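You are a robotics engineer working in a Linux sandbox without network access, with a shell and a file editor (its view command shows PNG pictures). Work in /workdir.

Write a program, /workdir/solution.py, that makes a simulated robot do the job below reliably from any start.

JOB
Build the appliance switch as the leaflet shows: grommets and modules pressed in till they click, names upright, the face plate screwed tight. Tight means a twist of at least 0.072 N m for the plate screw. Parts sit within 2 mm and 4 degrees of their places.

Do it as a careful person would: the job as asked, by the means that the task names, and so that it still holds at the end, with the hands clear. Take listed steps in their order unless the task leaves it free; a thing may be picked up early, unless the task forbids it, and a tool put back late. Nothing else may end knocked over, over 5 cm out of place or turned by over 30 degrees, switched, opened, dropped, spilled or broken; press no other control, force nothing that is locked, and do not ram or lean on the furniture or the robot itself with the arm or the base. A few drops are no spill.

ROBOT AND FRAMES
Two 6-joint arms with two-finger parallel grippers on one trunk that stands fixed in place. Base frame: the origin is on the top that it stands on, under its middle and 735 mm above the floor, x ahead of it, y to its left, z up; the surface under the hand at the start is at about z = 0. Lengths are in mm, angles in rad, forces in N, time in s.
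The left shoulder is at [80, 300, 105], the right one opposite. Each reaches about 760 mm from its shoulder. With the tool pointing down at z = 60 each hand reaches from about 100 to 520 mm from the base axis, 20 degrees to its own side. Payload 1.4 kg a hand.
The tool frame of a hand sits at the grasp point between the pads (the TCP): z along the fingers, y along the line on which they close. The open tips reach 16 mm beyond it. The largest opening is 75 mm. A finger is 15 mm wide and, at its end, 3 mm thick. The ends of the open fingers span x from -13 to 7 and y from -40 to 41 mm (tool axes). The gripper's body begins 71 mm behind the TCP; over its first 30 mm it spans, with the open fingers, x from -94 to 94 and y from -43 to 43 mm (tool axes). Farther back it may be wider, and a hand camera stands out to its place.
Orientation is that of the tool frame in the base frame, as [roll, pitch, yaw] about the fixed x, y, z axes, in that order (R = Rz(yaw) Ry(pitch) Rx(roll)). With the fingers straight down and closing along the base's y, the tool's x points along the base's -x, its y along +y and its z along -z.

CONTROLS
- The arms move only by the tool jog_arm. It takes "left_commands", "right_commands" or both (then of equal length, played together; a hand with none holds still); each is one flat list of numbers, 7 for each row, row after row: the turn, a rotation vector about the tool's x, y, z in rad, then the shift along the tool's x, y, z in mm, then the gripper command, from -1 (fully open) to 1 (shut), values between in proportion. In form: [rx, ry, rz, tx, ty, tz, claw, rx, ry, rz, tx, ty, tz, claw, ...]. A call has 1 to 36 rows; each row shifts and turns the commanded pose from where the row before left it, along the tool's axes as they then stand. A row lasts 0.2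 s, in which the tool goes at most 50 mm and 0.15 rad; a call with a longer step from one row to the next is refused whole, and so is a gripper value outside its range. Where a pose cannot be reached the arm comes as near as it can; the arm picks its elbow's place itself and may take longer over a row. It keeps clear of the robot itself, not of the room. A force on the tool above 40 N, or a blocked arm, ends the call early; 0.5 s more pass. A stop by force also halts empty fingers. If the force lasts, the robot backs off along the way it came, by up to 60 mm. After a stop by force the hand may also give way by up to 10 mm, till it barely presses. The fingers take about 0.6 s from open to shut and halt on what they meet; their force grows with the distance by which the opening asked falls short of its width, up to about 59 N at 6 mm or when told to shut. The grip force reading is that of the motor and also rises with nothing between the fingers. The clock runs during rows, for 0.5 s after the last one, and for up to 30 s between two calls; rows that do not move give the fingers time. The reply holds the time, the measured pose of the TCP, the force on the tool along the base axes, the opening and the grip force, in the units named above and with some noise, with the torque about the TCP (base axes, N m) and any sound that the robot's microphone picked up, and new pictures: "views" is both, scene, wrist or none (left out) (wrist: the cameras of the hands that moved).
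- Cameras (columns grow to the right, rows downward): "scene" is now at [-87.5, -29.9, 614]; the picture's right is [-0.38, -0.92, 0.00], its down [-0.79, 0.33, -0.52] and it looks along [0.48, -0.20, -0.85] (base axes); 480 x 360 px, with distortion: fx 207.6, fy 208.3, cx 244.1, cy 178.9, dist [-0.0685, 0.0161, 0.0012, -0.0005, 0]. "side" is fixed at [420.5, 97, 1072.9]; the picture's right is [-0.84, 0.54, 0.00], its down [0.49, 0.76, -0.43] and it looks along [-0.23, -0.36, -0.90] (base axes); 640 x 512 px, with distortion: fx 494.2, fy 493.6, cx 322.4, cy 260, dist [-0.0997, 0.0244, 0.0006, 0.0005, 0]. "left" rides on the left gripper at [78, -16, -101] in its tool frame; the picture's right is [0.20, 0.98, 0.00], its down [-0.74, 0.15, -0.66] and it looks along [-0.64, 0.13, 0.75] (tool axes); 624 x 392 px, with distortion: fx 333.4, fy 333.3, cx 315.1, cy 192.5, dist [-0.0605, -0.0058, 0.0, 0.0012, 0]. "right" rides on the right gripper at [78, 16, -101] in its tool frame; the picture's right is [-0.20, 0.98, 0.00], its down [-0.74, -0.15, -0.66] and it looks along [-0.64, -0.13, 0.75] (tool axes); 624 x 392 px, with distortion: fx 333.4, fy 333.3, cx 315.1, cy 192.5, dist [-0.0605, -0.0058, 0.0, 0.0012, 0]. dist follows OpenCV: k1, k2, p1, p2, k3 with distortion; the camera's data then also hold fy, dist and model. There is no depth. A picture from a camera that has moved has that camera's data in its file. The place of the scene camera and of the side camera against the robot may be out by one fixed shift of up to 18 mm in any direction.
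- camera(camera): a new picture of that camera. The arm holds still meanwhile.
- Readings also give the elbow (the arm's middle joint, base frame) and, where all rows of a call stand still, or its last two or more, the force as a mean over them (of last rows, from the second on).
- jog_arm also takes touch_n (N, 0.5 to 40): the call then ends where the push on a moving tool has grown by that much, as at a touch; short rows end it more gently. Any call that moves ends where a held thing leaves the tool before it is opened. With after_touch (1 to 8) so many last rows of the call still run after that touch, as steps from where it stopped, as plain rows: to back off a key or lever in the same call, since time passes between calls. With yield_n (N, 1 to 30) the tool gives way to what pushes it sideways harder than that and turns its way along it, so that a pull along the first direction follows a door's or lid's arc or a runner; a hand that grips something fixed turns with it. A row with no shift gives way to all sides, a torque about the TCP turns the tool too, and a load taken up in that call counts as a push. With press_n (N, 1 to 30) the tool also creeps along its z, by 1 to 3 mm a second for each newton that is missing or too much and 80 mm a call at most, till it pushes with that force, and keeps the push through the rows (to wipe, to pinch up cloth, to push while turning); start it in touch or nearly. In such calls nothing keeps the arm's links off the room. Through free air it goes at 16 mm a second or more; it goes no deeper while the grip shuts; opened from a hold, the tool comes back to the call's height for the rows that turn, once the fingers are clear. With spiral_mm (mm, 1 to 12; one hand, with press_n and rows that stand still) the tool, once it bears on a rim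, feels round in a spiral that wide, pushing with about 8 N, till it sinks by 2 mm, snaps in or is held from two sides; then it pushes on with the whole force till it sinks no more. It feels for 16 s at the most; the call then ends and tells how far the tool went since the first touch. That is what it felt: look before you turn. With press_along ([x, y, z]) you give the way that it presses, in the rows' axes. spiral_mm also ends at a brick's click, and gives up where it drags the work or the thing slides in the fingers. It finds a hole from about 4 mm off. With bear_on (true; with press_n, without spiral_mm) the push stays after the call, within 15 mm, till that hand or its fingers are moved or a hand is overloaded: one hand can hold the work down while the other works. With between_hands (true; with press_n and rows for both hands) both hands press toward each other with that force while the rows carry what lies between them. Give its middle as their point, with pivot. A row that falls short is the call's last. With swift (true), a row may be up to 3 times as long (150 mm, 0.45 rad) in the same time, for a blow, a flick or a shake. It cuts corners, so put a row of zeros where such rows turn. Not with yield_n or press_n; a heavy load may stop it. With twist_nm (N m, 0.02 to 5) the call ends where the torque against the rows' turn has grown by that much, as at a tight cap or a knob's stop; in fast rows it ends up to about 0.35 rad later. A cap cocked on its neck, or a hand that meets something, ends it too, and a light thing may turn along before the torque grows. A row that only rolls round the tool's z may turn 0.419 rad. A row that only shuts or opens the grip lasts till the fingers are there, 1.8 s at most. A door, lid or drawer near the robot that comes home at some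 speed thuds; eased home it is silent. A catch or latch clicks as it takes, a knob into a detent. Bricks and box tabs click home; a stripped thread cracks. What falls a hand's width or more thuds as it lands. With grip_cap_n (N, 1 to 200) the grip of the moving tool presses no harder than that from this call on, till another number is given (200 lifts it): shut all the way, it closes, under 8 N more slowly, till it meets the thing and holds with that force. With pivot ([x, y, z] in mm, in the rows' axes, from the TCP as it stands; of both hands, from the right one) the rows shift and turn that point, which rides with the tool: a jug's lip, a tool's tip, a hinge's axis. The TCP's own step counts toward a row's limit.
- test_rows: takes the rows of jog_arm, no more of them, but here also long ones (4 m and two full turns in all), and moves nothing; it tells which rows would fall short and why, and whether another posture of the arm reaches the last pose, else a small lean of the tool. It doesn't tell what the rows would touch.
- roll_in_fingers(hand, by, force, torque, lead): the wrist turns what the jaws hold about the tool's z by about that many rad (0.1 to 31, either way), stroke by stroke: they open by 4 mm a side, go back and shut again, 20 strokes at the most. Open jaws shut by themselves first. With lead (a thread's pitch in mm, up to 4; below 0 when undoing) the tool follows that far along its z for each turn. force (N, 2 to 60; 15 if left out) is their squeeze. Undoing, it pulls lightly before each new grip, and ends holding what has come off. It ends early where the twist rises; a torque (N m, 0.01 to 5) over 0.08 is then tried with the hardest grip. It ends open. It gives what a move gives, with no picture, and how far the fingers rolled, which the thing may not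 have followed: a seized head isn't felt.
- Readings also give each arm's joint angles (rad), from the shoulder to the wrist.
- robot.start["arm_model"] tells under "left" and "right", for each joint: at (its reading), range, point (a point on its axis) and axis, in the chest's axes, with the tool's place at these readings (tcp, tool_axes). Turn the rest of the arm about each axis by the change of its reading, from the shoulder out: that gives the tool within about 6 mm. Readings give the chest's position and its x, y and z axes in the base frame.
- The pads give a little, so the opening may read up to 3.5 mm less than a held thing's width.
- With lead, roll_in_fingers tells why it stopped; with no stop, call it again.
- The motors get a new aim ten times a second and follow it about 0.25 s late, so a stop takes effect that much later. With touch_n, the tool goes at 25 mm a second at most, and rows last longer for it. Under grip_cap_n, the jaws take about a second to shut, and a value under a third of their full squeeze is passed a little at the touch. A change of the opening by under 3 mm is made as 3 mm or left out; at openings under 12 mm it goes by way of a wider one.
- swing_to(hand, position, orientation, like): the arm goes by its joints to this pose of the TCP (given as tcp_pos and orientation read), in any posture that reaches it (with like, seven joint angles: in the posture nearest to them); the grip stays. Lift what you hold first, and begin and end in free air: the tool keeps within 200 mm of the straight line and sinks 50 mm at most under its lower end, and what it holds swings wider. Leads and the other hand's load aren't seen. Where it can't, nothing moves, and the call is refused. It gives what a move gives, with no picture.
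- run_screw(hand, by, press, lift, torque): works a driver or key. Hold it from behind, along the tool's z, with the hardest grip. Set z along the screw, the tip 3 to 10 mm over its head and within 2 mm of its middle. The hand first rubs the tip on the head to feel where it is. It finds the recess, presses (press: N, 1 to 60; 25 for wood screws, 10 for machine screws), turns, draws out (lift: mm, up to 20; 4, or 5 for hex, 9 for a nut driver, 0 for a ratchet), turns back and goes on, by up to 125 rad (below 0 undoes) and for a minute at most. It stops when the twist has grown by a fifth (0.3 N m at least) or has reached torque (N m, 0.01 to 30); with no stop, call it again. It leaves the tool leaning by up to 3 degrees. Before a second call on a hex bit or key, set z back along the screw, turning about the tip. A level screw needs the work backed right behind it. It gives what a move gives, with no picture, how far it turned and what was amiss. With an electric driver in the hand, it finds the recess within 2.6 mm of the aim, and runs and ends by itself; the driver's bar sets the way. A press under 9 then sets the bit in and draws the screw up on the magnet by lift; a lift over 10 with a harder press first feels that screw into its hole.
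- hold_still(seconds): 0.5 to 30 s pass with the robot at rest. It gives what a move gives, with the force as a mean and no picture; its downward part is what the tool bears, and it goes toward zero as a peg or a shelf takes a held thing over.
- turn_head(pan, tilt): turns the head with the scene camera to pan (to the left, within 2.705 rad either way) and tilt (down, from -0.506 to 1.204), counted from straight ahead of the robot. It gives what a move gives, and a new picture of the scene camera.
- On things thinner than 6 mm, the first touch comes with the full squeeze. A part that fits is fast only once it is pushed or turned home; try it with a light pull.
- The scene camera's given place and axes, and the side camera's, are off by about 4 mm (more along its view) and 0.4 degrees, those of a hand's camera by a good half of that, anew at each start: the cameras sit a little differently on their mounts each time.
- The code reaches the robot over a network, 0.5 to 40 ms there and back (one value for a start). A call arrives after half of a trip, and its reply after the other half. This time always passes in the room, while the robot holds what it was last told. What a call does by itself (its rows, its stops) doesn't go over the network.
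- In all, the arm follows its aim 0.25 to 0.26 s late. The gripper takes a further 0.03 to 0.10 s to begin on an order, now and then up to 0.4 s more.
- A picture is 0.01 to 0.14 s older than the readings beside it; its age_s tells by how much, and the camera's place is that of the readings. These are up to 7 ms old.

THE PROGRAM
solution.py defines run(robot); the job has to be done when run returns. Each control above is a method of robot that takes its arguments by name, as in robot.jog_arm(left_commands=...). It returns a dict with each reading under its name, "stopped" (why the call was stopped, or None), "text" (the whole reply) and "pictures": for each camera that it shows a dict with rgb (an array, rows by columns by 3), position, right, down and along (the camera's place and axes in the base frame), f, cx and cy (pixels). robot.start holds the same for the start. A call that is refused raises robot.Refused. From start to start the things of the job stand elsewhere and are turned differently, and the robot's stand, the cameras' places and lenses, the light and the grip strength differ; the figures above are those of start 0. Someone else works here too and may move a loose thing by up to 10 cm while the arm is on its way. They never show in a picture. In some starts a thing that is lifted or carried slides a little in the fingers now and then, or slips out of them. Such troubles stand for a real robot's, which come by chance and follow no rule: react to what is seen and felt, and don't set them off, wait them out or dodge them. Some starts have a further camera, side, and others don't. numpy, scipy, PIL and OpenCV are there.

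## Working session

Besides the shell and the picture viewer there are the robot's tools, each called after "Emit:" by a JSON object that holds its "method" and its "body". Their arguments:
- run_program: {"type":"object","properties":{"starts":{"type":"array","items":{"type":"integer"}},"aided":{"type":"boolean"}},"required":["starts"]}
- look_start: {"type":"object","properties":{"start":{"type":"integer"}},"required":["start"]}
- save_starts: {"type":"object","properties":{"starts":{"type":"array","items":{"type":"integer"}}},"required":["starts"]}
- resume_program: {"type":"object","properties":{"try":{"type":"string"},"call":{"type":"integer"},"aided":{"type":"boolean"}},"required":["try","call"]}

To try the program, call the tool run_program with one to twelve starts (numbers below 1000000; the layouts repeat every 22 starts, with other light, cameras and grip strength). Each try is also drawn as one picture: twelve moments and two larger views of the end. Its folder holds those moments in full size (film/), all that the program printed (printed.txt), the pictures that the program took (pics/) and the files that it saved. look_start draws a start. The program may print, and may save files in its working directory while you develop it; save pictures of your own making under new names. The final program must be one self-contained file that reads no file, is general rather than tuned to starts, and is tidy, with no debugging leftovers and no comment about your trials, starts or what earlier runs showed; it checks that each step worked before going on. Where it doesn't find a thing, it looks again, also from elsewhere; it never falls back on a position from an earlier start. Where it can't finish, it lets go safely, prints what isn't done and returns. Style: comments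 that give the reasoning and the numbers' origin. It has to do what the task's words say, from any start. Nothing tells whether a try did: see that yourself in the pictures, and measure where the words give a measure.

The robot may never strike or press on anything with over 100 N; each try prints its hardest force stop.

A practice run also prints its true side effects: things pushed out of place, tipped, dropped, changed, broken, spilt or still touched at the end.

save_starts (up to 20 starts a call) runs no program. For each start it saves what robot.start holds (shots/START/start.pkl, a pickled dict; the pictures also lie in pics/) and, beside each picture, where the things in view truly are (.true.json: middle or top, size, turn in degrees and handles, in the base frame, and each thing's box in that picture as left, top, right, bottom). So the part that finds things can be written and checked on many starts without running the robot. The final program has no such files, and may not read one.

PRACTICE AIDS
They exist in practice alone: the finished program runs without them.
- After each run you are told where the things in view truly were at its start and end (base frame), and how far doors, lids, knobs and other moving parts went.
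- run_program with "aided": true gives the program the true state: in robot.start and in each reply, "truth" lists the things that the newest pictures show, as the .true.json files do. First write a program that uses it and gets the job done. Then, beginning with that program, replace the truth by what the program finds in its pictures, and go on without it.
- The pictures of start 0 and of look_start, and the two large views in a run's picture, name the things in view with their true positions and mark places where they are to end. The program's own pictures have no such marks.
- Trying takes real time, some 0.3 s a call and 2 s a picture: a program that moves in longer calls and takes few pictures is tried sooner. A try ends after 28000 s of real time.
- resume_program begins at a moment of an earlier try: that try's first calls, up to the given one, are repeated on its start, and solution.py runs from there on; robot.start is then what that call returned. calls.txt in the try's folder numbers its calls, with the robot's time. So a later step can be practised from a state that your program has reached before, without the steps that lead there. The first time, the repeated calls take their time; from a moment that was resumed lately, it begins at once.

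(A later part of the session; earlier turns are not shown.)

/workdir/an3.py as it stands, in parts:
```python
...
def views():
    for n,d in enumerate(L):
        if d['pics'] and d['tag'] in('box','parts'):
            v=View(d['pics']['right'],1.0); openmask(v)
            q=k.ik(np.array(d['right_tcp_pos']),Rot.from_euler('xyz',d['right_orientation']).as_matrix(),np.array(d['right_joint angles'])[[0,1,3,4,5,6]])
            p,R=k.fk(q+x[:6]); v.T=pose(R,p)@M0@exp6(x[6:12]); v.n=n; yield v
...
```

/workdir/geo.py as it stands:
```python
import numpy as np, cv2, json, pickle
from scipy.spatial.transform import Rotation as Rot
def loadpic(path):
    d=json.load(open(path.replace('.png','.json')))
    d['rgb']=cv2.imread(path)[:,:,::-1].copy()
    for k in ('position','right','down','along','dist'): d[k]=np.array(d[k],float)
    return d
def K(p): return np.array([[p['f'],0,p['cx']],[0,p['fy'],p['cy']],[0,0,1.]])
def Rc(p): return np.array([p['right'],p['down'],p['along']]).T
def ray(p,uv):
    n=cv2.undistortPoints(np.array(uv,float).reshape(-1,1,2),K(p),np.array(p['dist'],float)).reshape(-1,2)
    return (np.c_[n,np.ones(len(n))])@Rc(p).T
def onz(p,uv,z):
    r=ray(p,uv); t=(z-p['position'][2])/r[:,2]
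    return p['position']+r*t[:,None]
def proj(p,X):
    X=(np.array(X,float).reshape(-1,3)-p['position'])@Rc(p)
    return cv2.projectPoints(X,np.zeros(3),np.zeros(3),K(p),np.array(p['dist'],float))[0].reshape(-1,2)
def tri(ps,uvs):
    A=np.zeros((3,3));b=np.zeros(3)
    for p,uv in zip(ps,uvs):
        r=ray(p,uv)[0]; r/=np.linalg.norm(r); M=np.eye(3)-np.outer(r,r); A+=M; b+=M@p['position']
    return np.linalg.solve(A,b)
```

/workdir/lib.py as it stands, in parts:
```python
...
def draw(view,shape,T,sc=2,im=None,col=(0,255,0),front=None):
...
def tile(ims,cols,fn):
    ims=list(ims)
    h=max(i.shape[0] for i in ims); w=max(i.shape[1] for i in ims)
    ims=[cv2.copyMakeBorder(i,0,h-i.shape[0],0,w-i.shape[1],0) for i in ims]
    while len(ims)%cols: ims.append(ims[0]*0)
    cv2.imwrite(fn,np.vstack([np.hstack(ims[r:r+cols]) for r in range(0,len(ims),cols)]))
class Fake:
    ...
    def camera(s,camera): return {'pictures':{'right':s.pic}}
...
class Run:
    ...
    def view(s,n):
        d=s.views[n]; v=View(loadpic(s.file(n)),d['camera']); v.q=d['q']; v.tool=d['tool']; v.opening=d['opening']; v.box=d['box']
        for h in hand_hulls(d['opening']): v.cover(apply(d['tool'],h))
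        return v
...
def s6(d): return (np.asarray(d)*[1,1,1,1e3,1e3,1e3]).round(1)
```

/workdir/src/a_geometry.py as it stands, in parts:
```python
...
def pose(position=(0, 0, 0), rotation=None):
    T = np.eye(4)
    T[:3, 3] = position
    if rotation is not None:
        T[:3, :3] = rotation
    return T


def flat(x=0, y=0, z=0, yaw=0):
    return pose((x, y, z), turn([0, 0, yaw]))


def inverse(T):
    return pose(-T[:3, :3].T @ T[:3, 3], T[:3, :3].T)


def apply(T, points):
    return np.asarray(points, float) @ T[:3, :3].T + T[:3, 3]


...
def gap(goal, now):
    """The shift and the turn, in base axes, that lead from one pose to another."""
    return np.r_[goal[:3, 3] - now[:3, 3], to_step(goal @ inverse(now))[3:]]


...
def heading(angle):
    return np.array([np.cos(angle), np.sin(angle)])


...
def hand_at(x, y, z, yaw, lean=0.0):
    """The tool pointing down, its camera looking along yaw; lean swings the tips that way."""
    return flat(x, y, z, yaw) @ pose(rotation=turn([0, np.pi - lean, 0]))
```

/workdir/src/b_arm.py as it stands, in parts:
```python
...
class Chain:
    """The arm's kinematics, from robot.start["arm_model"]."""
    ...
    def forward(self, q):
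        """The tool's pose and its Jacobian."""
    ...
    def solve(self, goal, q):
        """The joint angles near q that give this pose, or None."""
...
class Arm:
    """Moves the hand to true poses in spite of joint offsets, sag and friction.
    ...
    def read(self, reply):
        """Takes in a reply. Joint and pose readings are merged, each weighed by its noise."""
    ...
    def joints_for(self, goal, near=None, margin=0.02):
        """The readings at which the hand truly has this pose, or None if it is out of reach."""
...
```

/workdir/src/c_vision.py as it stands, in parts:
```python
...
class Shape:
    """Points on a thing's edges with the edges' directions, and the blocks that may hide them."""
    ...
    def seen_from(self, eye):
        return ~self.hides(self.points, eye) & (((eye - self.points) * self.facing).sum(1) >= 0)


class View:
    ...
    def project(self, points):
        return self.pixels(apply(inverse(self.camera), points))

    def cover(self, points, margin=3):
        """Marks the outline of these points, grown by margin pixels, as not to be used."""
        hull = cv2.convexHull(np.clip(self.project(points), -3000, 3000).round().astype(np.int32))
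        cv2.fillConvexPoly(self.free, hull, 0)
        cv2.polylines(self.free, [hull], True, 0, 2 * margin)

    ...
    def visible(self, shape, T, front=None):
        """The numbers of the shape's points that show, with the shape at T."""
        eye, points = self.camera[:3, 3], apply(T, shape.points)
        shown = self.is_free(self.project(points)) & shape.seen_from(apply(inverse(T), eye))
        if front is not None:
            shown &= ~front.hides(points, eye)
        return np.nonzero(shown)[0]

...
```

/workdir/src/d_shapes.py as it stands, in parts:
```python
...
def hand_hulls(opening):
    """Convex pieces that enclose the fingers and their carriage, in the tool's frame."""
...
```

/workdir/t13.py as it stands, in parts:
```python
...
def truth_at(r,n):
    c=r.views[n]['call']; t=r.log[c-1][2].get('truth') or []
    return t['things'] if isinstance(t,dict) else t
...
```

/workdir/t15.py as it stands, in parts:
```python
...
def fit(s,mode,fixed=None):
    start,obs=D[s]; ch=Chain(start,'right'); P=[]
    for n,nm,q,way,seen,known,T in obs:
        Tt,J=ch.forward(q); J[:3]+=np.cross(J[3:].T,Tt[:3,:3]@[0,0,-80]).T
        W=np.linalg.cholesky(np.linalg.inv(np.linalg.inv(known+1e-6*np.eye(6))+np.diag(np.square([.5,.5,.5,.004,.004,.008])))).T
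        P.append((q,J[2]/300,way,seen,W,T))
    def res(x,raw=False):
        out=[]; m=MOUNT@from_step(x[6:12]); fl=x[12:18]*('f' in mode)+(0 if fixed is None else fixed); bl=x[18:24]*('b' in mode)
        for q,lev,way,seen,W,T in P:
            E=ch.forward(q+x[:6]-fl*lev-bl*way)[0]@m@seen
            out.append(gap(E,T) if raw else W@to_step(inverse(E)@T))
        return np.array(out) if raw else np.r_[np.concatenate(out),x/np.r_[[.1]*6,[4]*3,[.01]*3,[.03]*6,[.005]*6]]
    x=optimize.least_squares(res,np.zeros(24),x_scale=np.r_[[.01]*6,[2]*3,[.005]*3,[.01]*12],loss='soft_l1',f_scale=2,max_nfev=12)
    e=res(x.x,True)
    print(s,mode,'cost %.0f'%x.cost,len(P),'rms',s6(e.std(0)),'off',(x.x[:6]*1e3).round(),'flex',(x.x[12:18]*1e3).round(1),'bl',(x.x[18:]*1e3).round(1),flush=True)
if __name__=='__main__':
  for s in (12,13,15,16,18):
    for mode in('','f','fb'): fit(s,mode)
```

```bash
cd /workdir; python3 - <<'E'
from lib import *
D=pickle.load(open('flex.pkl','rb'))
for s in (18,12):
    start,obs=D[s]; ch=Chain(start,'right'); r=Run(f'runs/024_start{s}'); m=inverse(r.views[17]['tool'])@r.views[17]['camera']
    for n,nm,q,way,seen,known,T in obs:
        if nm=='mod' and n<18: continue
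        N=ch.forward(q)[0]; true=T@inverse(seen)@inverse(m)
        qq=ch.solve(true,q)
        print(s,n,nm,N[:3,3].round(),'err',s6(gap(true,N)),'q',q.round(2),'dq',((qq-q)*1e3).round() if qq is not None else None)
E
```

```text
18 1 box [ 215. -273.  149.] err [  0.8   4.6  -2.8  21.6 -89.3 -38.4] q [ 0.09 -0.2   1.93  1.5   1.59  0.35] dq [  3. -79.  53. -64. -15.  40.]
18 6 box [ 257. -354.  197.] err [ -1.1  -1.2   2.3   1.7 -86.6 -30. ] q [-0.22 -0.21  1.7   1.49  1.51 -0.46] dq [-26. -74.  47. -57. -21.   8.]
18 16 yoke [ 280. -141.  132.] err [ -9.2  14.1  -3.8  58.5 -56.5 -41.3] q [ 0.76  0.18  1.62  1.43  1.59 -0.84] dq [ 47. -55.  65. -90.  -6.  88.]
18 16 yoke [ 280. -141.  132.] err [ -9.7  14.2  -4.   60.8 -60.4 -40.6] q [ 0.76  0.18  1.62  1.43  1.59 -0.84] dq [ 49. -61.  71. -95.  -5.  90.]
18 17 yoke [ 298. -171.  132.] err [ -7.8  12.4  -3.5  51.7 -70.2 -38.4] q [ 0.61  0.19  1.6   1.44  1.59 -0.72] dq [ 42. -71.  81. -96.  -4.  80.]
18 18 mod [ 386. -453.   71.] err [ -2.6  -5.6  -2.6 -26.4 -94.3 -36.3] q [-0.44  0.62  1.25  1.36  1.59  0.06] dq [ -27.  -99.  144. -142.  -18.    9.]
18 19 mod [ 387. -452.   42.] err [ -2.   -6.1  -2.8 -21.4 -87.  -41.1] q [-0.44  0.63  1.35  1.25  1.59  0.06] dq [ -28.  -83.  124. -129.  -19.   13.]
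18 20 mod [ 387. -450.   26.] err [ -2.   -5.8  -3.1 -19.9 -89.4 -34.2] q [-0.43  0.64  1.39  1.2   1.59  0.06] dq [ -27.  -83.  126. -133.  -21.    6.]
18 27 mod [ 403. -511.   74.] err [ -5.4 -12.1   1.6  71.  -84.8  -4.2] q [-0.49  0.79  0.95  1.48  1.59 -0.51] dq [ -68.  -40.   47.  -43. -100.  -69.]
18 29 mod [ 403. -504.   25.] err [ -2.9  -8.8  -2.2 -30.8 -68.6 -46.4] q [-0.53  0.7   1.28  1.14  1.59 -0.04] dq [ -28.  -66.  109. -118.   -8.   19.]
18 41 yoke [ 391. -299.  107.] err [ -2.    3.8  -0.7  25.2 -82.7 -35.2] q [ 0.15  0.33  1.53  1.39  1.6  -1.45] dq [   4.  -78.   95. -102.  -14.   39.]
18 49 yoke [ 328. -298.  110.] err [ -2.7   4.   -0.5  24.9 -85.4 -38.1] q [ 0.19  0.07  1.82  1.33  1.61 -1.42] dq [ 10. -80.  77. -84. -10.  47.]
18 49 yoke [ 328. -298.  110.] err [ -2.2   4.4  -0.   22.7 -76.3 -38.3] q [ 0.19  0.07  1.82  1.33  1.61 -1.42] dq [ 11. -69.  65. -73. -10.  48.]
18 50 mod [ 160. -344.   83.] err [ -2.  -10.7  -1.3 -45.6 -77.  -31.1] q [-0.74 -0.5   2.37  1.35  1.59  1.03] dq [-100.  -71.   30.  -46.  -20.  -70.]
18 51 mod [ 161. -343.   82.] err [ -2.2 -11.   -1.9 -40.1 -77.1 -35.7] q [-0.73 -0.49  2.37  1.35  1.59  1.04] dq [-108.  -68.   32.  -48.  -22.  -73.]
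18 53 mod [ 161. -343.   84.] err [ -1.9 -11.1  -1.7 -43.7 -72.6 -38.2] q [-0.73 -0.49  2.37  1.35  1.59  1.04] dq [-100.  -66.   30.  -46.  -17.  -62.]
18 54 mod [ 161. -343.   85.] err [ -2.  -10.4  -1.3 -44.3 -83.6 -31. ] q [-0.72 -0.49  2.36  1.36  1.59  1.04] dq [-105.  -76.   33.  -48.  -24.  -75.]
18 55 mod [ 161. -342.   84.] err [ -2.  -10.5  -1.2 -42.7 -80.6 -35.5] q [-0.72 -0.49  2.36  1.36  1.59  1.04] dq [-105.  -74.   31.  -46.  -23.  -71.]
18 57 mod [ 162. -344.   85.] err [ -2.2 -10.9  -1.6 -43.8 -79.7 -33.3] q [-0.73 -0.49  2.36  1.35  1.58  1.04] dq [-106.  -72.   33.  -48.  -22.  -73.]
12 6 box [ 257. -359.  203.] err [ -2.5   1.7  -4.6  27.3  44.7 -77. ] q [-0.25 -0.26  1.72  1.46  1.49 -0.53] dq [-9. 29. -4. 19. -2. 70.]
12 16 yoke [ 275. -114.  132.] err [ -2.9 -11.2  -3.5 -51.5  15.2 -83.5] q [ 0.83  0.12  1.67  1.31  1.57 -0.82] dq [-13.  16.   4.  29.  25.  70.]
12 17 yoke [ 336. -125.  133.] err [ -3.6  -8.8  -3.4 -40.4  22.4 -82.5] q [ 0.66  0.29  1.46  1.35  1.57 -0.74] dq [-12.  17.  -2.  28.  20.  70.]
12 36 plate [309. -75.  82.] err [ -1.3 -12.7  -4.1 -53.8  22.4 -86.8] q [ 0.83  0.31  1.64  1.14  1.57 -0.84] dq [-19.  26. -10.  40.  22.  68.]
12 37 plate [308. -74.  56.] err [ -0.7 -13.7  -3.9 -55.6  19.6 -87.1] q [ 0.84  0.32  1.72  1.05  1.57 -0.83] dq [-20.  26. -10.  40.  25.  66.]
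12 38 yoke [307. -74.  34.] err [ -0.8 -14.5  -3.8 -51.2  23.7 -85.3] q [ 0.84  0.35  1.77  0.97  1.57 -0.84] dq [-24.  23.  -9.  39.  19.  60.]
12 47 yoke [ 389. -289.  112.] err [ -4.7  -5.6  -3.8 -18.3  31.9 -81.2] q [ 0.17  0.18  1.69  1.23  1.58 -1.48] dq [ -8.  26. -14.  24.  15.  72.]
12 55 yoke [ 326. -287.  111.] err [ -4.8  -5.9  -3.1 -28.4  32.4 -83.8] q [ 0.22 -0.05  1.92  1.22  1.57 -1.43] dq [ -6.  28. -10.  21.  22.  77.]
12 55 yoke [ 326. -287.  111.] err [ -4.4  -6.6  -4.1 -22.7  33.1 -77. ] q [ 0.22 -0.05  1.92  1.22  1.57 -1.43] dq [-13.  27.  -7.  18.  16.  64.]
12 56 mod [ 177. -458.   85.] err [  7.1   7.8  -4.   42.2  14.5 -83.1] q [-0.95 -0.15  2.12  1.13  1.57  0.06] dq [ 21.  34.  -6.  14. -10. 104.]
12 56 mod [ 177. -458.   85.] err [  4.9   8.5  -3.4  43.3  15.6 -80.2] q [-0.95 -0.15  2.12  1.13  1.57  0.06] dq [ 15.  27.  -3.  19. -10.  96.]
12 57 mod [ 175. -460.   62.] err [  8.6   7.9  -5.4  46.6  21.3 -85.1] q [-0.96 -0.13  2.2   1.03  1.57  0.04] dq [ 27.  48. -13.  14.  -7. 113.]
12 57 mod [ 175. -460.   62.] err [  5.5   9.3  -3.8  43.9  13.1 -83.8] q [-0.96 -0.13  2.2   1.03  1.57  0.04] dq [ 18.  28.  -2.  16. -12. 102.]
12 58 mod [ 173. -459.   40.] err [  5.3   8.2  -5.6  46.2   2.9 -76.6] q [-0.96 -0.1   2.26  0.95  1.57  0.03] dq [  8.  32.   2.   5. -23.  85.]
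```

```bash
cd /workdir; sed -i 's/E=ch.forward(q+x\[:6\]-fl\*lev-bl\*way)\[0\]@m@seen/E=pose(x[24:27])@ch.forward(q+x[:6]-fl*lev-bl*way)[0]@m@seen/; s/\[.005\]\*6\]\]/[.005]*6,[30,30,30]]]/; s/np.zeros(24),x_scale=np.r_\[\[.01\]\*6,\[2\]\*3,\[.005\]\*3,\[.01\]\*12\]/np.zeros(27),x_scale=np.r_[[.01]*6,[2]*3,[.005]*3,[.01]*12,5,5,5]/; s/(x.x\[18:\]\*1e3).round(1)/(x.x[18:24]*1e3).round(1),x.x[24:].round(1)/' t15.py; sed -i 's/for s in (12,13,15,16,18)/for s in (11,12,13,15,16,18)/' t15.py; python3 t15.py | sed 's/  */ /g'
```

```text
11 cost 189 39 rms [ 0.7 0.7 0.8 35.7 8.1 9.4] off [ 11. -3. 20. -33. 28. 53.] flex [-0. 0. 0. -0. 0. -0.] bl [ 0. 0. -0. 0. -0. -0.] [-2. 0. -3.1]
11 f cost 173 39 rms [ 0.7 0.7 0.7 35.7 7.2 9.4] off [ 11. -21. 44. -25. 27. 53.] flex [ 0. 11.3 -33.5 26.7 -0.8 1.1] bl [ 0. 0. 0. 0. -0. 0.] [-1.6 0. -3. ]
11 fb cost 153 39 rms [ 0.6 0.6 0.6 35.9 7.1 9.1] off [ 10. -23. 23. -13. 25. 51.] flex [ -0. 12.4 -19.3 28.9 -7.7 0.4] bl [ 2.6 -0.3 -0.8 2.1 1. -2. ] [-1.7 -0.2 -5.2]
12 cost 118 20 rms [ 0.9 0.7 1.3 10.2 8.6 3.7] off [ 2. -15. 35. 15. 6. 89.] flex [ 0. -0. 0. 0. 0. 0.] bl [-0. 0. -0. -0. 0. -0.] [11.4 -3.7 -3.9]
12 f cost 106 20 rms [ 0.9 0.8 1.2 11.3 8.9 3.7] off [ 1. -33. 62. 21. 5. 89.] flex [ -0. 14. -37.6 19.9 -8.3 1.6] bl [-0. 0. 0. 0. 0. -0.] [11.6 -3.7 -4.6]
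12 fb cost 92 20 rms [ 0.8 0.6 1.3 10.7 8.6 3.8] off [ 2. -40. 43. 33. 5. 88.] flex [ -0. 19.4 -25.7 20.5 -11.8 1. ] bl [ 2.3 -0.2 -1. 2.6 -0.8 0.3] [11.3 -4.1 -6.2]
13 cost 143 24 rms [0.8 1. 1.1 8.8 5.8 5.6] off [ 1. -1. 24. -18. -4. 88.] flex [ 0. -0. -0. -0. -0. 0.] bl [-0. -0. -0. 0. 0. -0.] [ 2.3 -3.6 -0.2]
13 f cost 108 24 rms [0.6 1. 0.7 9.3 5.4 5.6] off [ 1. -25. 67. -5. -4. 89.] flex [ -0. 18.5 -60.5 50.6 -28.2 1. ] bl [-0. 0. 0. 0. 0. 0.] [ 2.8 -3.6 -2.8]
13 fb cost 87 24 rms [0.5 1. 0.7 8.6 4.8 4.5] off [ 1. -20. 39. 3. -4. 89.] flex [ 0. 14.1 -37.6 38.3 -43. 1.3] bl [ 2.5 -0.2 -2. 0.8 -2.9 -1.1] [ 2.3 -3.7 -3.3]
15 cost 185 30 rms [ 0.5 1. 1.3 20.3 9.6 8.1] off [ -6. -6. 27. 13. -6. -34.] flex [ 0. 0. 0. -0. 0. -0.] bl [0. 0. 0. 0. 0. 0.] [10.3 3.9 -0.3]
15 f cost 164 30 rms [ 0.5 1. 1.2 20.3 10. 8.1] off [ -5. -22. 55. 25. -5. -34.] flex [ 0. 8.9 -43.5 -12. -46. -1.2] bl [-0. 0. -0. -0. 0. 0.] [10.8 3.7 -7. ]
15 fb cost 140 30 rms [ 0.5 0.8 1.2 20.7 9.6 7.6] off [ -4. -19. 19. 21. -6. -33.] flex [ -0. 9.8 0. -11.1 -25.6 -1.8] bl [ 2. -2.1 -1.5 0.9 -2.8 -1.2] [ 9.7 3.5 -6.2]
16 cost 114 34 rms [0.6 1. 0.8 5.3 6. 5.2] off [ -3. 1. 6. 8. -11. 17.] flex [ 0. 0. -0. -0. 0. -0.] bl [ 0. 0. -0. -0. -0. 0.] [ 4.3 -0.2 -2.6]
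16 f cost 100 34 rms [0.6 0.9 0.7 5.4 5.1 5.2] off [ -3. -14. 23. 15. -12. 17.] flex [ 0. 9.6 -25.1 7.9 -20.6 1.5] bl [-0. -0. -0. -0. -0. 0.] [ 4.6 -0.2 -4.9]
16 fb cost 85 34 rms [0.6 0.8 0.7 5.5 4.6 5. ] off [ -4. -13. 9. 23. -13. 16.] flex [ -0. 8.3 -16.3 16.6 -21.9 1.2] bl [ 2.3 -0.5 -0.5 1.9 0.5 1.3] [ 4.1 -0.4 -5.5]
18 cost 99 24 rms [ 0.7 0.7 0.9 20. 5.9 9. ] off [ -4. -2. 7. -91. -15. 34.] flex [-0. -0. -0. 0. -0. 0.] bl [-0. -0. 0. 0. 0. -0.] [-20. 0.4 3.9]
18 f cost 96 24 rms [ 0.8 0.7 0.9 20.1 5.9 9. ] off [ -5. -10. 12. -87. -15. 34.] flex [ -0. 5.1 -7.1 2.9 -16.9 0.8] bl [-0. 0. 0. 0. 0. -0.] [-19.6 0.4 2.2]
18 fb cost 80 24 rms [ 0.6 0.5 0.9 19.8 6.2 9.2] off [ -4. -7. 5. -87. -13. 35.] flex [ 0. 1.5 1.3 3.2 -13.5 0.3] bl [ 1.6 -1.9 1.3 2.4 -1.4 1.3] [-19.7 0.2 0.8]
```

```bash
cd /workdir; python3 - <<'E'
from t13 import *
r=Run('runs/024_start13'); print('real',r.real[1]-r.real[0])
M={m[0]:m for m in r.moves}
for i in list(range(728,742))+list(range(820,842)):
    n,k,x=r.log[i]
    if 'time' in x: print(i+1,n[:5],k,x['time'],x['right_tcp_pos'],round(x['right_orientation'][2],2),x['right_ft_force'],x['right_torque'][2],x['right_opening'],(x['stopped'] or '')[11:40],(M[i+1][6],((M[i+1][3]-M[i+1][4])*1e3).round().astype(int).tolist(),(M[i+1][5]*1e3).round().astype(int).tolist()) if i+1 in M else '')
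r=Run('runs/024_start17'); print([(i+1,x['heard']) for i,(n,k,x) in enumerate(r.log) if x.get('heard')])
E
```

```text
real 3145.1775765419006
729 jog_a {} 1278.3 [360.3, -230.0, 87.0] -1.48 [-2.0, -0.8, -0.6] 0.03 17.6  (2, [-4, 18, -19, 12, -3, 7], [0, 4, -6, 2, -1, 2])
730 jog_a {} 1279.2 [360.3, -230.0, 87.0] -1.48 [-2.9, -0.2, -1.4] 0.04 17.6  (2, [-4, 18, -19, 12, -3, 7], [0, 4, -6, 2, -1, 2])
731 jog_a {} 1280.2 [360.4, -230.0, 87.0] -1.48 [-2.6, -0.8, -0.9] 0.05 17.6  (2, [-4, 18, -19, 12, -3, 7], [0, 4, -6, 2, -1, 2])
732 jog_a {} 1281.1 [359.5, -229.9, 86.5] -1.48 [-3.0, -0.9, 0.3] 0.06 7.6  
733 jog_a {'twist_nm': 0.08} 1289.8 [353.0, -233.5, 86.1] 2.02 [3.0, 1.8, 1.8] 0.07 7.6  (35, [-6, -4, 8, -11, -6, 18], [0, 4, -6, 2, -1, 2])
734 jog_a {} 1291.1 [353.3, -233.3, 86.1] 2.01 [2.7, 1.3, 1.7] 0.08 16.8  
735 jog_a {} 1298.8 [361.5, -229.3, 85.0] -1.31 [2.6, 0.7, 0.8] -0.07 16.8  
736 jog_a {} 1300.6 [361.3, -229.7, 86.0] -1.48 [-6.7, -2.0, -3.4] 0.05 16.8  (42, [-3, 10, -14, 10, -2, 8], [0, 4, -6, 2, -1, 2])
737 jog_a {} 1301.5 [359.4, -229.5, 85.9] -1.48 [-4.0, -0.2, 0.3] 0.01 7.6  
738 jog_a {'twist_nm': 0.08} 1313.1 [352.8, -233.7, 85.4] 2.01 [5.6, 1.1, 3.3] 0.07 7.6  (35, [-5, -6, 9, -12, -4, 15], [1, 3, -5, 2, 1, 2])
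739 jog_a {} 1313.8 [352.9, -233.7, 85.4] 2.01 [4.0, 1.1, 1.9] 0.04 17.6  
740 jog_a {} 1319.0 [359.2, -233.7, 86.2] -2.43 [0.2, 0.3, 0.3] 0.06 17.6 row 24 (right hand): the forc (42, [0, 0, 0, 0, 0, 0], [1, 3, -5, 2, 1, 2])
741 jog_a {} 1320.2 [359.9, -234.4, 97.6] -2.43 [-3.4, -0.6, -2.0] 0.0 17.6  (3, [2, -9, -10, 9, 0, 2], [1, 3, -5, 2, 1, 2])
742 jog_a {} 1321.1 [359.6, -233.3, 106.2] -2.43 [0.2, 0.3, -1.9] 0.06 17.6  (2, [-1, -9, -12, 9, 0, 0], [1, 3, -5, 2, 1, 2])
821 jog_a {} 1560.6 [359.0, -230.5, 85.7] -1.48 [-2.5, -0.5, 0.4] 0.08 7.2  
822 jog_a {'twist_nm': 0.08} 1574.9 [351.9, -232.5, 85.2] 2.01 [4.5, 0.2, 1.8] 0.08 7.6  (35, [-7, -15, 19, -7, -12, 14], [0, -8, 7, 1, -2, 3])
823 jog_a {} 1575.9 [351.7, -232.4, 84.7] 2.01 [3.7, 1.0, 1.1] 0.08 17.6  
824 jog_a {} 1583.6 [358.1, -228.6, 84.8] -1.3 [5.6, 1.8, 1.7] -0.07 17.6  
825 jog_a {} 1585.4 [358.4, -229.5, 86.4] -1.48 [-1.3, -0.1, -0.5] 0.09 17.6  (42, [-6, 4, -4, 8, -7, 10], [0, -8, 7, 1, -2, 3])
826 jog_a {} 1586.3 [358.1, -229.9, 85.6] -1.48 [-3.0, -1.2, -1.8] 0.04 17.6  (2, [-5, 2, -1, 2, -6, 10], [0, -7, 7, 1, -2, 3])
827 jog_a {} 1587.2 [358.4, -229.5, 84.4] -1.48 [-3.2, -1.5, -2.6] 0.0 17.6  (2, [-5, 1, 0, 3, -6, 10], [0, -7, 7, 1, -2, 3])
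828 jog_a {} 1588.2 [358.9, -229.5, 84.4] -1.48 [-4.2, -1.4, 0.4] 0.01 7.6  
829 jog_a {'twist_nm': 0.08} 1594.7 [358.0, -233.2, 85.0] -2.51 [2.5, 0.6, 0.7] -0.09 7.6 row 16 (right hand): the torq (35, [0, 0, 0, 0, 0, 0], [0, -7, 7, 1, -2, 3])
830 jog_a {} 1595.7 [357.9, -233.4, 85.3] -2.52 [1.5, 0.7, 1.3] -0.06 17.6  
831 jog_a {} 1600.3 [357.2, -230.9, 85.5] -1.47 [1.7, 2.0, 1.6] 0.03 17.6  (20, [-2, 7, -11, 8, -1, 17], [0, -7, 7, 1, -2, 3])
832 jog_a {} 1601.3 [356.7, -231.0, 85.5] -1.47 [-5.4, -0.8, -1.8] -0.01 17.6  (2, [-2, 6, -11, 6, -1, 15], [0, -6, 5, 2, -1, 6])
833 jog_a {} 1602.2 [356.8, -230.8, 85.5] -1.47 [-2.5, -1.3, -1.3] 0.05 17.6  (2, [-2, 6, -11, 7, 0, 15], [0, -6, 5, 2, -1, 6])
834 jog_a {} 1603.1 [356.9, -230.8, 85.6] -1.47 [-2.1, 0.1, -1.1] 0.05 17.6  (2, [-2, 6, -10, 7, 0, 15], [0, -6, 5, 2, -1, 6])
835 jog_a {} 1604.0 [356.9, -230.8, 85.6] -1.47 [-1.7, -0.2, -0.6] 0.05 17.6  (2, [-2, 6, -10, 7, 0, 15], [0, -6, 5, 2, -1, 6])
836 jog_a {} 1605.0 [358.5, -230.9, 85.7] -1.47 [-2.2, 0.3, -0.7] 0.07 7.6  
837 jog_a {'twist_nm': 0.08} 1607.5 [359.0, -230.8, 85.7] -1.57 [1.8, 2.0, 0.1] -0.03 7.6 row 6 (right hand): the torqu (35, [0, 0, 0, 0, 0, 0], [0, -6, 5, 2, -1, 6])
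838 jog_a {} 1608.4 [358.8, -230.9, 85.7] -1.57 [1.1, 1.0, 0.4] -0.01 17.6  
839 jog_a {} 1610.8 [354.7, -231.7, 84.8] -1.48 [-2.6, -0.9, -0.9] 0.04 17.6  (9, [-1, 7, -13, 7, 7, 8], [0, -6, 5, 2, -1, 6])
840 jog_a {} 1611.7 [358.0, -230.9, 85.0] -1.48 [-3.6, -0.3, 0.5] 0.06 7.2  
841 jog_a {} 1616.3 [355.6, -234.7, 84.9] -2.66 [-4.5, -0.7, 0.7] 0.2 7.6  (20, [-4, 13, -17, 18, 1, 28], [1, -5, 3, 0, 0, 5])
842 jog_a {} 1617.0 [355.5, -234.4, 84.9] -2.68 [-2.9, -0.2, -0.7] 0.05 17.6  
[(101, 'snap')]
```

```bash
cd /workdir; grep -n -B6 -A3 "left the tool" runs/013_start0/printed.txt | cut -c1-220 | head -30; cut -c1-170 runs/024_start16/notes.txt | awk '/== right grommet/{f=1} f' | head -8; python3 - <<'E'
from t13 import *
r=Run('runs/024_start16'); M={m[0]:m for m in r.moves}
for i in list(range(75,84))+list(range(91,100)):
    n,k,x=r.log[i]
    if 'time' in x: print(i+1,n[:5],x['right_tcp_pos'],x['right_ft_force'],x['right_opening'],(M[i+1][6],((M[i+1][3]-M[i+1][4])*1e3).round().astype(int).tolist(),(M[i+1][5]*1e3).round().astype(int).tolist()) if i+1 in M else '')
print([(x['centre'],x['tilt']) for n in (27,28) for x in truth_at(r,n) if 'grommet' in x['name']])
E
```

```text
16-    ~~~~~~~~~^^^^^^
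17-  File "solution.py", line 845, in send
18-    try: _send(s,aims,**k)
19-         ~~~~~^^^^^^^^^^^^
20-  File "solution.py", line 206, in send
21-    raise Failed(f"the arm was stopped: {self.reply['stopped'] or 'out of reach'}")
22:<run_path>.Failed: the arm was stopped: stopped in row 18 (right hand): the held thing left the tool; the commanded pose is now the measured one
23-
[70 v24 127s] == right grommet call 70
[71 v24 128s]   plan_grasp [ 389. -513.   -0.] yaw -0 z [ 0. -0. -1.] open 40 room 7.7
[73 v25 134s]   confirm grommet 0.80/1.0 [ 0.4  0.  -0.1 -1.3  0.  -0. ] 
[73 v25 134s]   plan_grasp [ 389. -513.   -0.] yaw 0 z [ 0. -0. -1.] open 40 room 7.7
[75 v26 136s]   confirm grommet 0.82/1.0 [-0.3  0.5 -0.3 -3.6  0.2 -0. ] 
[81 v27 144s]   confirm grommet 0.90/1.0 [-0.3 -0.5 -0.5 -3.7 -2.5 -0. ] 
[83 v27 146s]   !! shut_on the fingers shut to 0.0 mm, which is no grommet
[88 v28 155s]   plan_grasp [ 389. -514.   -1.] yaw -0 z [ 0. -0. -1.] open 40 room 7.1
76 jog_a [392.4, -516.0, 36.2] [2.3, -0.4, 6.7] 39.9 (5, [-8, 29, 29, -26, -6, 0], [1, 5, -4, 7, -1, 1])
77 jog_a [391.2, -514.6, 34.1] [-1.1, 3.3, 9.1] 39.9 (5, [-8, 50, 20, -24, -2, 0], [0, 9, 3, 0, -1, 1])
78 jog_a [391.0, -514.3, 34.0] [0.0, 1.4, 8.0] 39.9 (5, [-8, 45, 21, -25, -2, 0], [0, 9, 3, 0, -1, 1])
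79 jog_a [391.0, -514.2, 33.9] [-1.0, 2.3, 7.0] 39.9 (5, [-9, 45, 20, -25, -2, 0], [0, 9, 3, 0, -1, 1])
80 jog_a [391.0, -514.2, 33.8] [-0.4, 2.6, 7.6] 39.9 (5, [-9, 45, 20, -25, -2, 0], [0, 9, 3, 0, -1, 1])
82 jog_a [390.7, -515.9, 31.5] [-1.0, 2.3, 6.1] 0.0 
83 jog_a [390.5, -514.8, 33.1] [0.7, 0.7, 1.3] 35.7 
84 jog_a [390.0, -514.4, 40.9] [-1.5, 1.6, -2.7] 36.1 (3, [-5, -14, 1, 3, -4, -2], [0, 9, 3, 0, -1, 1])
93 jog_a [389.1, -512.9, 32.1] [6.3, -1.7, 8.4] 39.9 (4, [-7, 27, 18, -30, -6, 2], [-1, 6, -1, 3, -1, 1])
94 jog_a [389.1, -512.7, 31.4] [-0.5, 0.5, 8.5] 39.9 (4, [-7, 40, 16, -28, -6, 0], [-1, 10, 2, -4, -1, 1])
95 jog_a [389.1, -512.7, 31.4] [-0.9, 0.9, 5.8] 39.9 (4, [-7, 38, 16, -28, -6, 0], [-1, 10, 2, -4, -1, 1])
96 jog_a [389.1, -512.6, 31.3] [-0.4, 0.9, 6.7] 39.9 (4, [-7, 38, 16, -28, -6, 0], [-1, 10, 2, -4, -1, 1])
97 jog_a [389.1, -512.5, 31.3] [-1.0, 2.1, 7.8] 39.9 (4, [-7, 38, 16, -28, -6, 0], [-1, 10, 2, -4, -1, 1])
99 jog_a [388.8, -512.6, 29.0] [0.2, 0.3, 6.6] 24.3 
100 jog_a [390.1, -514.9, 51.7] [3.5, -1.6, -0.8] 24.3 (3, [-6, -8, -3, 2, -6, -3], [-1, 10, 2, -4, -1, 1])
[([367.0, -267.0, 23.0], 0), ([390.0, -513.0, 8.0], 0), ([367.0, -267.0, 23.0], 0), ([390.0, -512.0, 8.0], 0)]
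```

```bash
cd /workdir; sed -n 2,17p runs/024_start16/notes.txt | cut -c1-60 | paste - - -; python3 - <<'E'
from t13 import *
r=Run('runs/024_start16'); seen=set()
for n in range(28):
    for x in truth_at(r,n):
        if x['name'] not in seen and any(k in x['name'] for k in('block','driver','bar')): seen.add(x['name']); print(x)
ims=[]
for n in (25,27):
    v=r.view(n); v.free[:]=1; ims.append(draw(v,None,None,1))
tile(ims,2,'v/a.png')
E
```

```text
[40 v17 79s]   survey 	      grommet [ 386. -452.   -2.] -0 m0.94  	      grommet [ 391. -513.   -2.] -0 m0.92  
      module [ 173. -495.    0.] 35 m1.00 [0.9  0.48 0.22] 	      module [ 255. -467.    0.] 13 m1.00 [0.26 0.47 0.3 ] 	      module [ 183. -402.   -1.] 23 m1.00 [0.8  0.66 0.17] 
      module [ 381. -560.    0.] -1 m0.98 [0.21 0.2  0.2 ] 	      module [ 196. -563.    1.] 6 m1.00 [0.63 0.62 0.62] 	      screw block [ 440. -480.   -1.] 6 m1.00  
      module [ 327. -472.    0.] -12 m1.00 [0.39 0.28 0.53] 	      module [ 375. -612.    0.] 11 m0.98 [0.27 0.39 0.66] 	      module [ 293. -519.    0.] 8 m1.00 [0.56 0.16 0.13] 
      yoke [254. -85.  19.] -2 m0.99  	      yoke [176. -83.  20.] -2 m0.99  	      face plate [381. -90.  20.] 178 m0.98 
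[40 v17 79s] == left grommet call 40		
{'name': 'socket block', 'centre': [310.0, 243.0, 9.0], 'size': [66.0, 160.0, 18.0], 'yaw': -90.0, 'tilt': 0, 'foot_top_z': [0.0, 18.0]}
{'name': 'screw block', 'centre': [442.0, -481.0, 10.0], 'size': [70.0, 30.0, 20.0], 'yaw': -85.0, 'tilt': 0, 'foot_top_z': [0.0, 20.0]}
```

View /workdir/v/a.png

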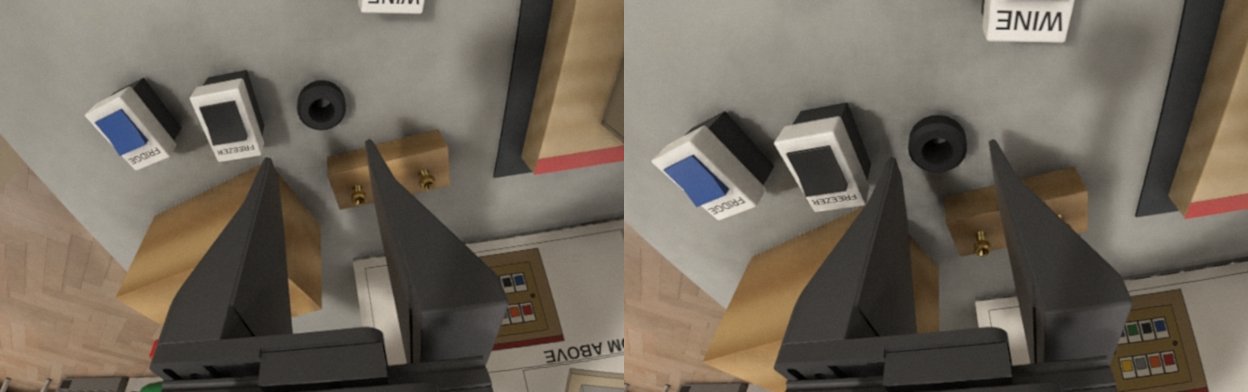

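```bash
cd /workdir; grep -c "stand" runs/024_start*/notes.txt | tr '\n' ' '; grep -h "driver's stand" runs/024_start*/notes.txt | head; python3 - <<'E'
from t13 import *
ims=[]
for s in (16,13,11):
    r=Run(f'runs/024_start{s}')
    for n in (10,11,13):
        v=r.view(n); v.free[:]=1; ims.append(cv2.resize(draw(v,None,None,1),None,fx=.8,fy=.8,interpolation=cv2.INTER_AREA))
tile(ims,3,'v/a.png')
E
```

```text
runs/024_start11/notes.txt:0 runs/024_start12/notes.txt:2 runs/024_start13/notes.txt:5 runs/024_start14/notes.txt:1 runs/024_start15/notes.txt:1 runs/024_start16/notes.txt:0 runs/024_start17/notes.txt:8 runs/024_start18/notes.txt:1       driver's stand [ 425. -581.    2.] 3 m0.92  
      driver's stand [ 409. -608.    2.] 16 m0.98  
      driver's stand [ 425. -622.    1.] 72 m0.97  
      driver's stand [ 494. -593.    3.] 80 m0.85  
```

View /workdir/v/a.png

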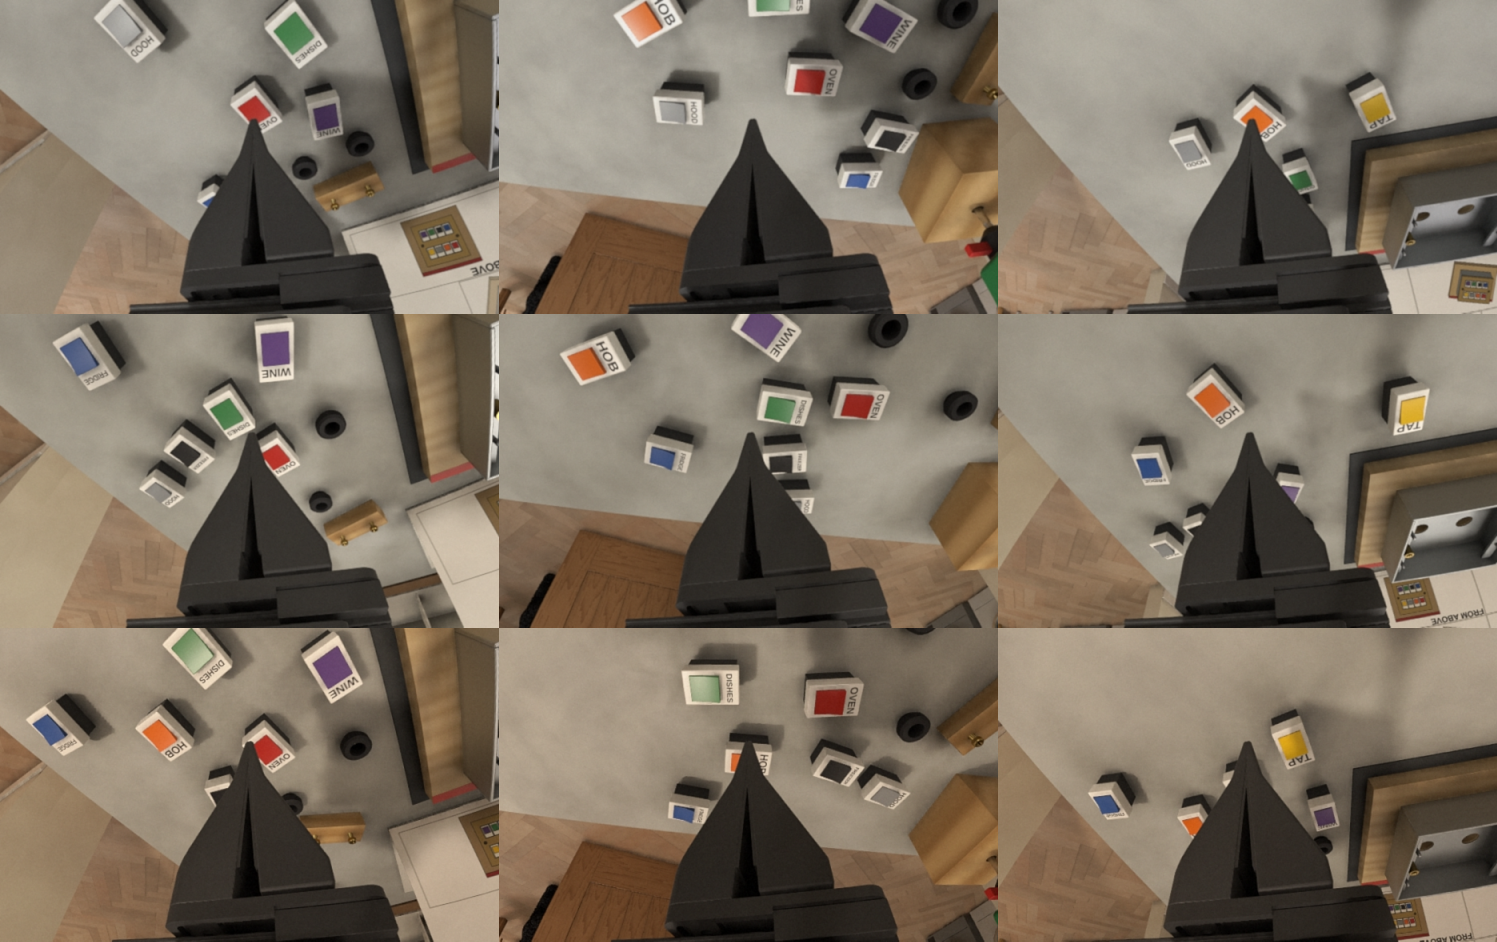

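```bash
cd /workdir; cat > t16.py <<'E'
from lib import *
r=Run('runs/024_start13'); v=r.view(11); arm=Arm(Fake({**r.start,'pictures':{'right':None}}),'right'); box=flat(355,-295)
G=[flat(x,y,0,a) for x in(400,450,505) for y in(-580,-610,-640) for a in(0,.3,-.3)]
res=[]
for b in(-.4,-.55,-.7,-.85,-1.,-1.15,-1.3):
 for rr in(230,290):
  for z in(110,140):
   for yaw in np.arange(-1.5,.6,.15):
    for lean in(0,.2):
        T=hand_at(*(arm.axis+rr*heading(b)),z,yaw,lean)
        if arm.joints_for(T,margin=.035) is None: continue
        v.camera=T@MOUNT; v.free[:]=1
        for h in hand_hulls(0): v.cover(apply(T,h))
        s=[len(v.visible(STAND,S))/STAND.seen_from(apply(inverse(S),v.camera[:3,3])).sum() for S in G]
        ah=apply(v.camera,(0,-30,250))
        res.append((min(s),np.mean(s),apply(inverse(box),T[:3,3]).round(),round(yaw,2),lean,max(abs(S[:2,3]-ah[:2]).max() for S in G).round()))
for x in sorted(res,key=lambda x:-x[0]-x[1])[:12]: print(x)
E
python3 t16.py
cat > t17.py <<'E'
from t13 import *
import re
obs=[];held=[]
for s in range(11,19):
    r=Run(f'runs/024_start{s}'); notes=open(r.d+'/notes.txt').read()
    ns=[int(m[1]) for m in re.finditer(r' v(\d+) \d+s\] +see_box',notes.split('== top yoke')[0])]
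    for n in ns:
        v=r.view(n); gs=[x for x in truth_at(r,n) if 'grommet' in x['name'] and abs(x['centre'][1]+295)<60]
        bt=next((x for x in truth_at(r,n) if 'back box' in x['name']),None)
        if not gs: continue
        bc=np.array(bt['centre'] if bt else (355,-295,31.)); 
        G=[pose(np.array(x['centre'])-[bc[0],bc[1],8]) for x in gs]
        front=Shape(*[(GROMMET,v.box@g) for g in G])
        fb=Fit(v,BOX,v.box,[3]*3+[.01]*3,front=front)
        for x,g in zip(gs,G):
            others=Shape((BOX,fb.pose),*[(GROMMET,fb.pose@h) for h in G if h is not g])
            f=Fit(v,GROMMET,fb.pose@g,[3,3,3,.02,.02,.02],(8,6,4,3,2),front=others)
            if f.match>.75 and f.shown>.7 and x['tilt']<4:
                d=gap(f.pose,fb.pose@g)[:3]; ray=f.pose[:3,3]-v.camera[:3,3]; dist=np.linalg.norm(ray); ray/=dist
                (obs if x['centre'][2]==23 else held).append((s,n,v,fb.pose@g,others,d@ray,np.linalg.norm(d-ray*(d@ray)),dist))
for nm,L in(('seated',obs),('held',held)):
    for s in range(11,19):
        a=np.array([x[5:] for x in L if x[0]==s])
        if len(a): print(nm,s,len(a),'along ray',a[:,0].mean().round(2),a[:,0].std().round(2),'across',a[:,1].mean().round(2),'dist',a[:,2].mean().round())
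pickle.dump((obs,held),open('grom.pkl','wb'))
E
python3 t17.py
```

```text
(np.float64(1.0), np.float64(1.0), array([ -99., -125.,  140.]), np.float64(0.15), 0.2, np.float64(220.0))
(np.float64(1.0), np.float64(1.0), array([-119., -153.,  140.]), np.float64(0.3), 0.2, np.float64(204.0))
(np.float64(1.0), np.float64(1.0), array([ -73., -192.,  140.]), np.float64(0.45), 0, np.float64(169.0))
(np.float64(1.0), np.float64(1.0), array([-143., -178.,  140.]), np.float64(0.45), 0.2, np.float64(215.0))
(np.float64(1.0), np.float64(1.0), array([-104., -223.,  140.]), np.float64(0.6), 0, np.float64(197.0))
(np.float64(1.0), np.float64(1.0), array([-104., -223.,  140.]), np.float64(0.6), 0.2, np.float64(180.0))
(np.float64(1.0), np.float64(1.0), array([-171., -199.,  140.]), np.float64(0.45), 0.2, np.float64(243.0))
(np.float64(1.0), np.float64(1.0), array([-138., -249.,  140.]), np.float64(-0.9), 0.2, np.float64(248.0))
(np.float64(1.0), np.float64(1.0), array([-138., -249.,  140.]), np.float64(0.6), 0.2, np.float64(215.0))
(np.float64(1.0), np.float64(1.0), array([-201., -215.,  110.]), np.float64(0.6), 0.2, np.float64(277.0))
(np.float64(1.0), np.float64(1.0), array([-201., -215.,  140.]), np.float64(-0.9), 0.2, np.float64(310.0))
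(np.float64(1.0), np.float64(1.0), array([-201., -215.,  140.]), np.float64(0.6), 0.2, np.float64(277.0))
seated 11 4 along ray 1.34 1.0 across 0.48 dist 213.0
seated 12 3 along ray 1.27 0.88 across 0.5 dist 224.0
seated 13 3 along ray 2.41 0.44 across 0.32 dist 224.0
seated 14 3 along ray 1.52 1.38 across 0.4 dist 221.0
seated 15 2 along ray 3.6 0.26 across 0.22 dist 210.0
seated 16 4 along ray 2.45 0.44 across 0.42 dist 220.0
seated 18 3 along ray 2.94 0.58 across 0.47 dist 223.0
held 11 6 along ray 0.44 0.76 across 0.59 dist 146.0
held 12 8 along ray 0.9 0.32 across 0.38 dist 152.0
held 13 13 along ray 0.9 0.46 across 0.44 dist 152.0
held 14 3 along ray 1.01 0.31 across 0.56 dist 151.0
held 15 6 along ray 1.79 0.78 across 0.66 dist 145.0
held 16 5 along ray 1.57 0.47 across 0.31 dist 155.0
held 17 26 along ray 0.55 0.79 across 0.38 dist 146.0
held 18 6 along ray 1.62 0.63 across 0.41 dist 151.0
```

```bash
cd /workdir; grep -n "spiral" ex*.py | cut -c1-220; grep -l spiral runs/*/solution.py; grep -h -i -E "spiral|since the first touch|first touch" runs/0[01]*/printed.txt | cut -c1-250 | head -8; grep -h -E "line_up|enter|see_held" runs/024_start12/notes.txt | cut -c1-120 | sed -n 12,26p
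```

```text
[101 v34 190s]   see_held 0.89 0.42 0.62 [-0.1 -0.2  0.2 -3.4  2.4 -0.1] 24.50
[102 v34 192s]   line_up [  2.3   0.5   7.5   0.8 -25.8   1.3]
[105 v34 200s]   enter [-0.2  0.5 -2.7  9.4  7.6 -5.6]
[127 v39 222s]   see_held 0.96 0.58 0.48 [-0.  -0.3  0.  24.4 14.7  1.7] 47.30
[129 v40 227s]   see_held 0.96 0.74 0.48 [ 0.1  0.2 -0.2  1.4 -1.9 -0.1] 47.30
[132 v41 232s]   see_held 0.98 0.98 0.52 [ 0.1  0.2 -0.2  2.  -3.6 -0.1] 47.30
[140 v42 252s]   see_held 0.98 0.60 0.54 [ 0.1  0.2 -0.2  1.9 -2.5 -0.3] 47.30
[147 v43 268s]   see_held 0.99 0.59 0.52 [ 0.1  0.2 -0.2  2.4 -1.6 -0.4] 47.30
[148 v43 271s]   line_up [  1.    0.4   6.9  13.9 -21.5  -0.2]
[151 v43 278s]   !! enter it stands on the rim
[155 v44 282s]   see_held 0.97 0.97 0.53 [ 0.1  0.1 -0.2  1.8 -2.6 -0.9] 47.30
[159 v45 290s]   see_held 0.96 0.58 0.49 [ 0.1  0.2 -0.2  2.3 -2.8 -0.6] 47.30
[163 v46 299s]   see_held 0.96 0.55 0.53 [ 0.1  0.2 -0.2  2.5 -2.8 -0.7] 47.30
[163 v46 299s]   line_up [  1.2  -0.2   7.9   2.7 -26.9  -1.6]
[164 v46 301s]   enter [-0.9 -0.8 -2.5 -3.2 10.9 -2.5]
```

```bash
cd /workdir; python3 - <<'E'
from t13 import *
r=Run('runs/024_start13'); ims=[]
for n in (140,143,147,151,155,156,157,158):
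    v=r.view(n); v.free[:]=1; im=draw(v,None,None,4); 
    c=v.project(apply(v.tool,(0,0,22 if n<156 else 40)))*4
    ims.append(cv2.getRectSubPix(im,(380,420),(float(c[0]),float(c[1]))))
    print(n,[(x['centre'],x['tilt']) for x in truth_at(r,n) if 'plate screw' in x['name']])
tile(ims,4,'v/a.png')
E
```

```text
140 [([490.0, -467.0, 21.0], 0), ([500.0, -505.0, 21.0], 0)]
143 [([356.0, -236.0, 84.0], 10), ([506.0, -504.0, 21.0], 0)]
147 [([506.0, -504.0, 21.0], 0)]
151 [([355.0, -234.0, 69.0], 17), ([356.0, -355.0, 83.0], 2)]
155 [([355.0, -234.0, 69.0], 17), ([355.0, -355.0, 84.0], 6)]
156 [([355.0, -234.0, 69.0], 17), ([355.0, -355.0, 67.0], 0)]
157 [([355.0, -235.0, 65.0], 0), ([355.0, -355.0, 67.0], 0)]
158 [([355.0, -234.0, 62.0], 0), ([355.0, -355.0, 67.0], 0)]
```

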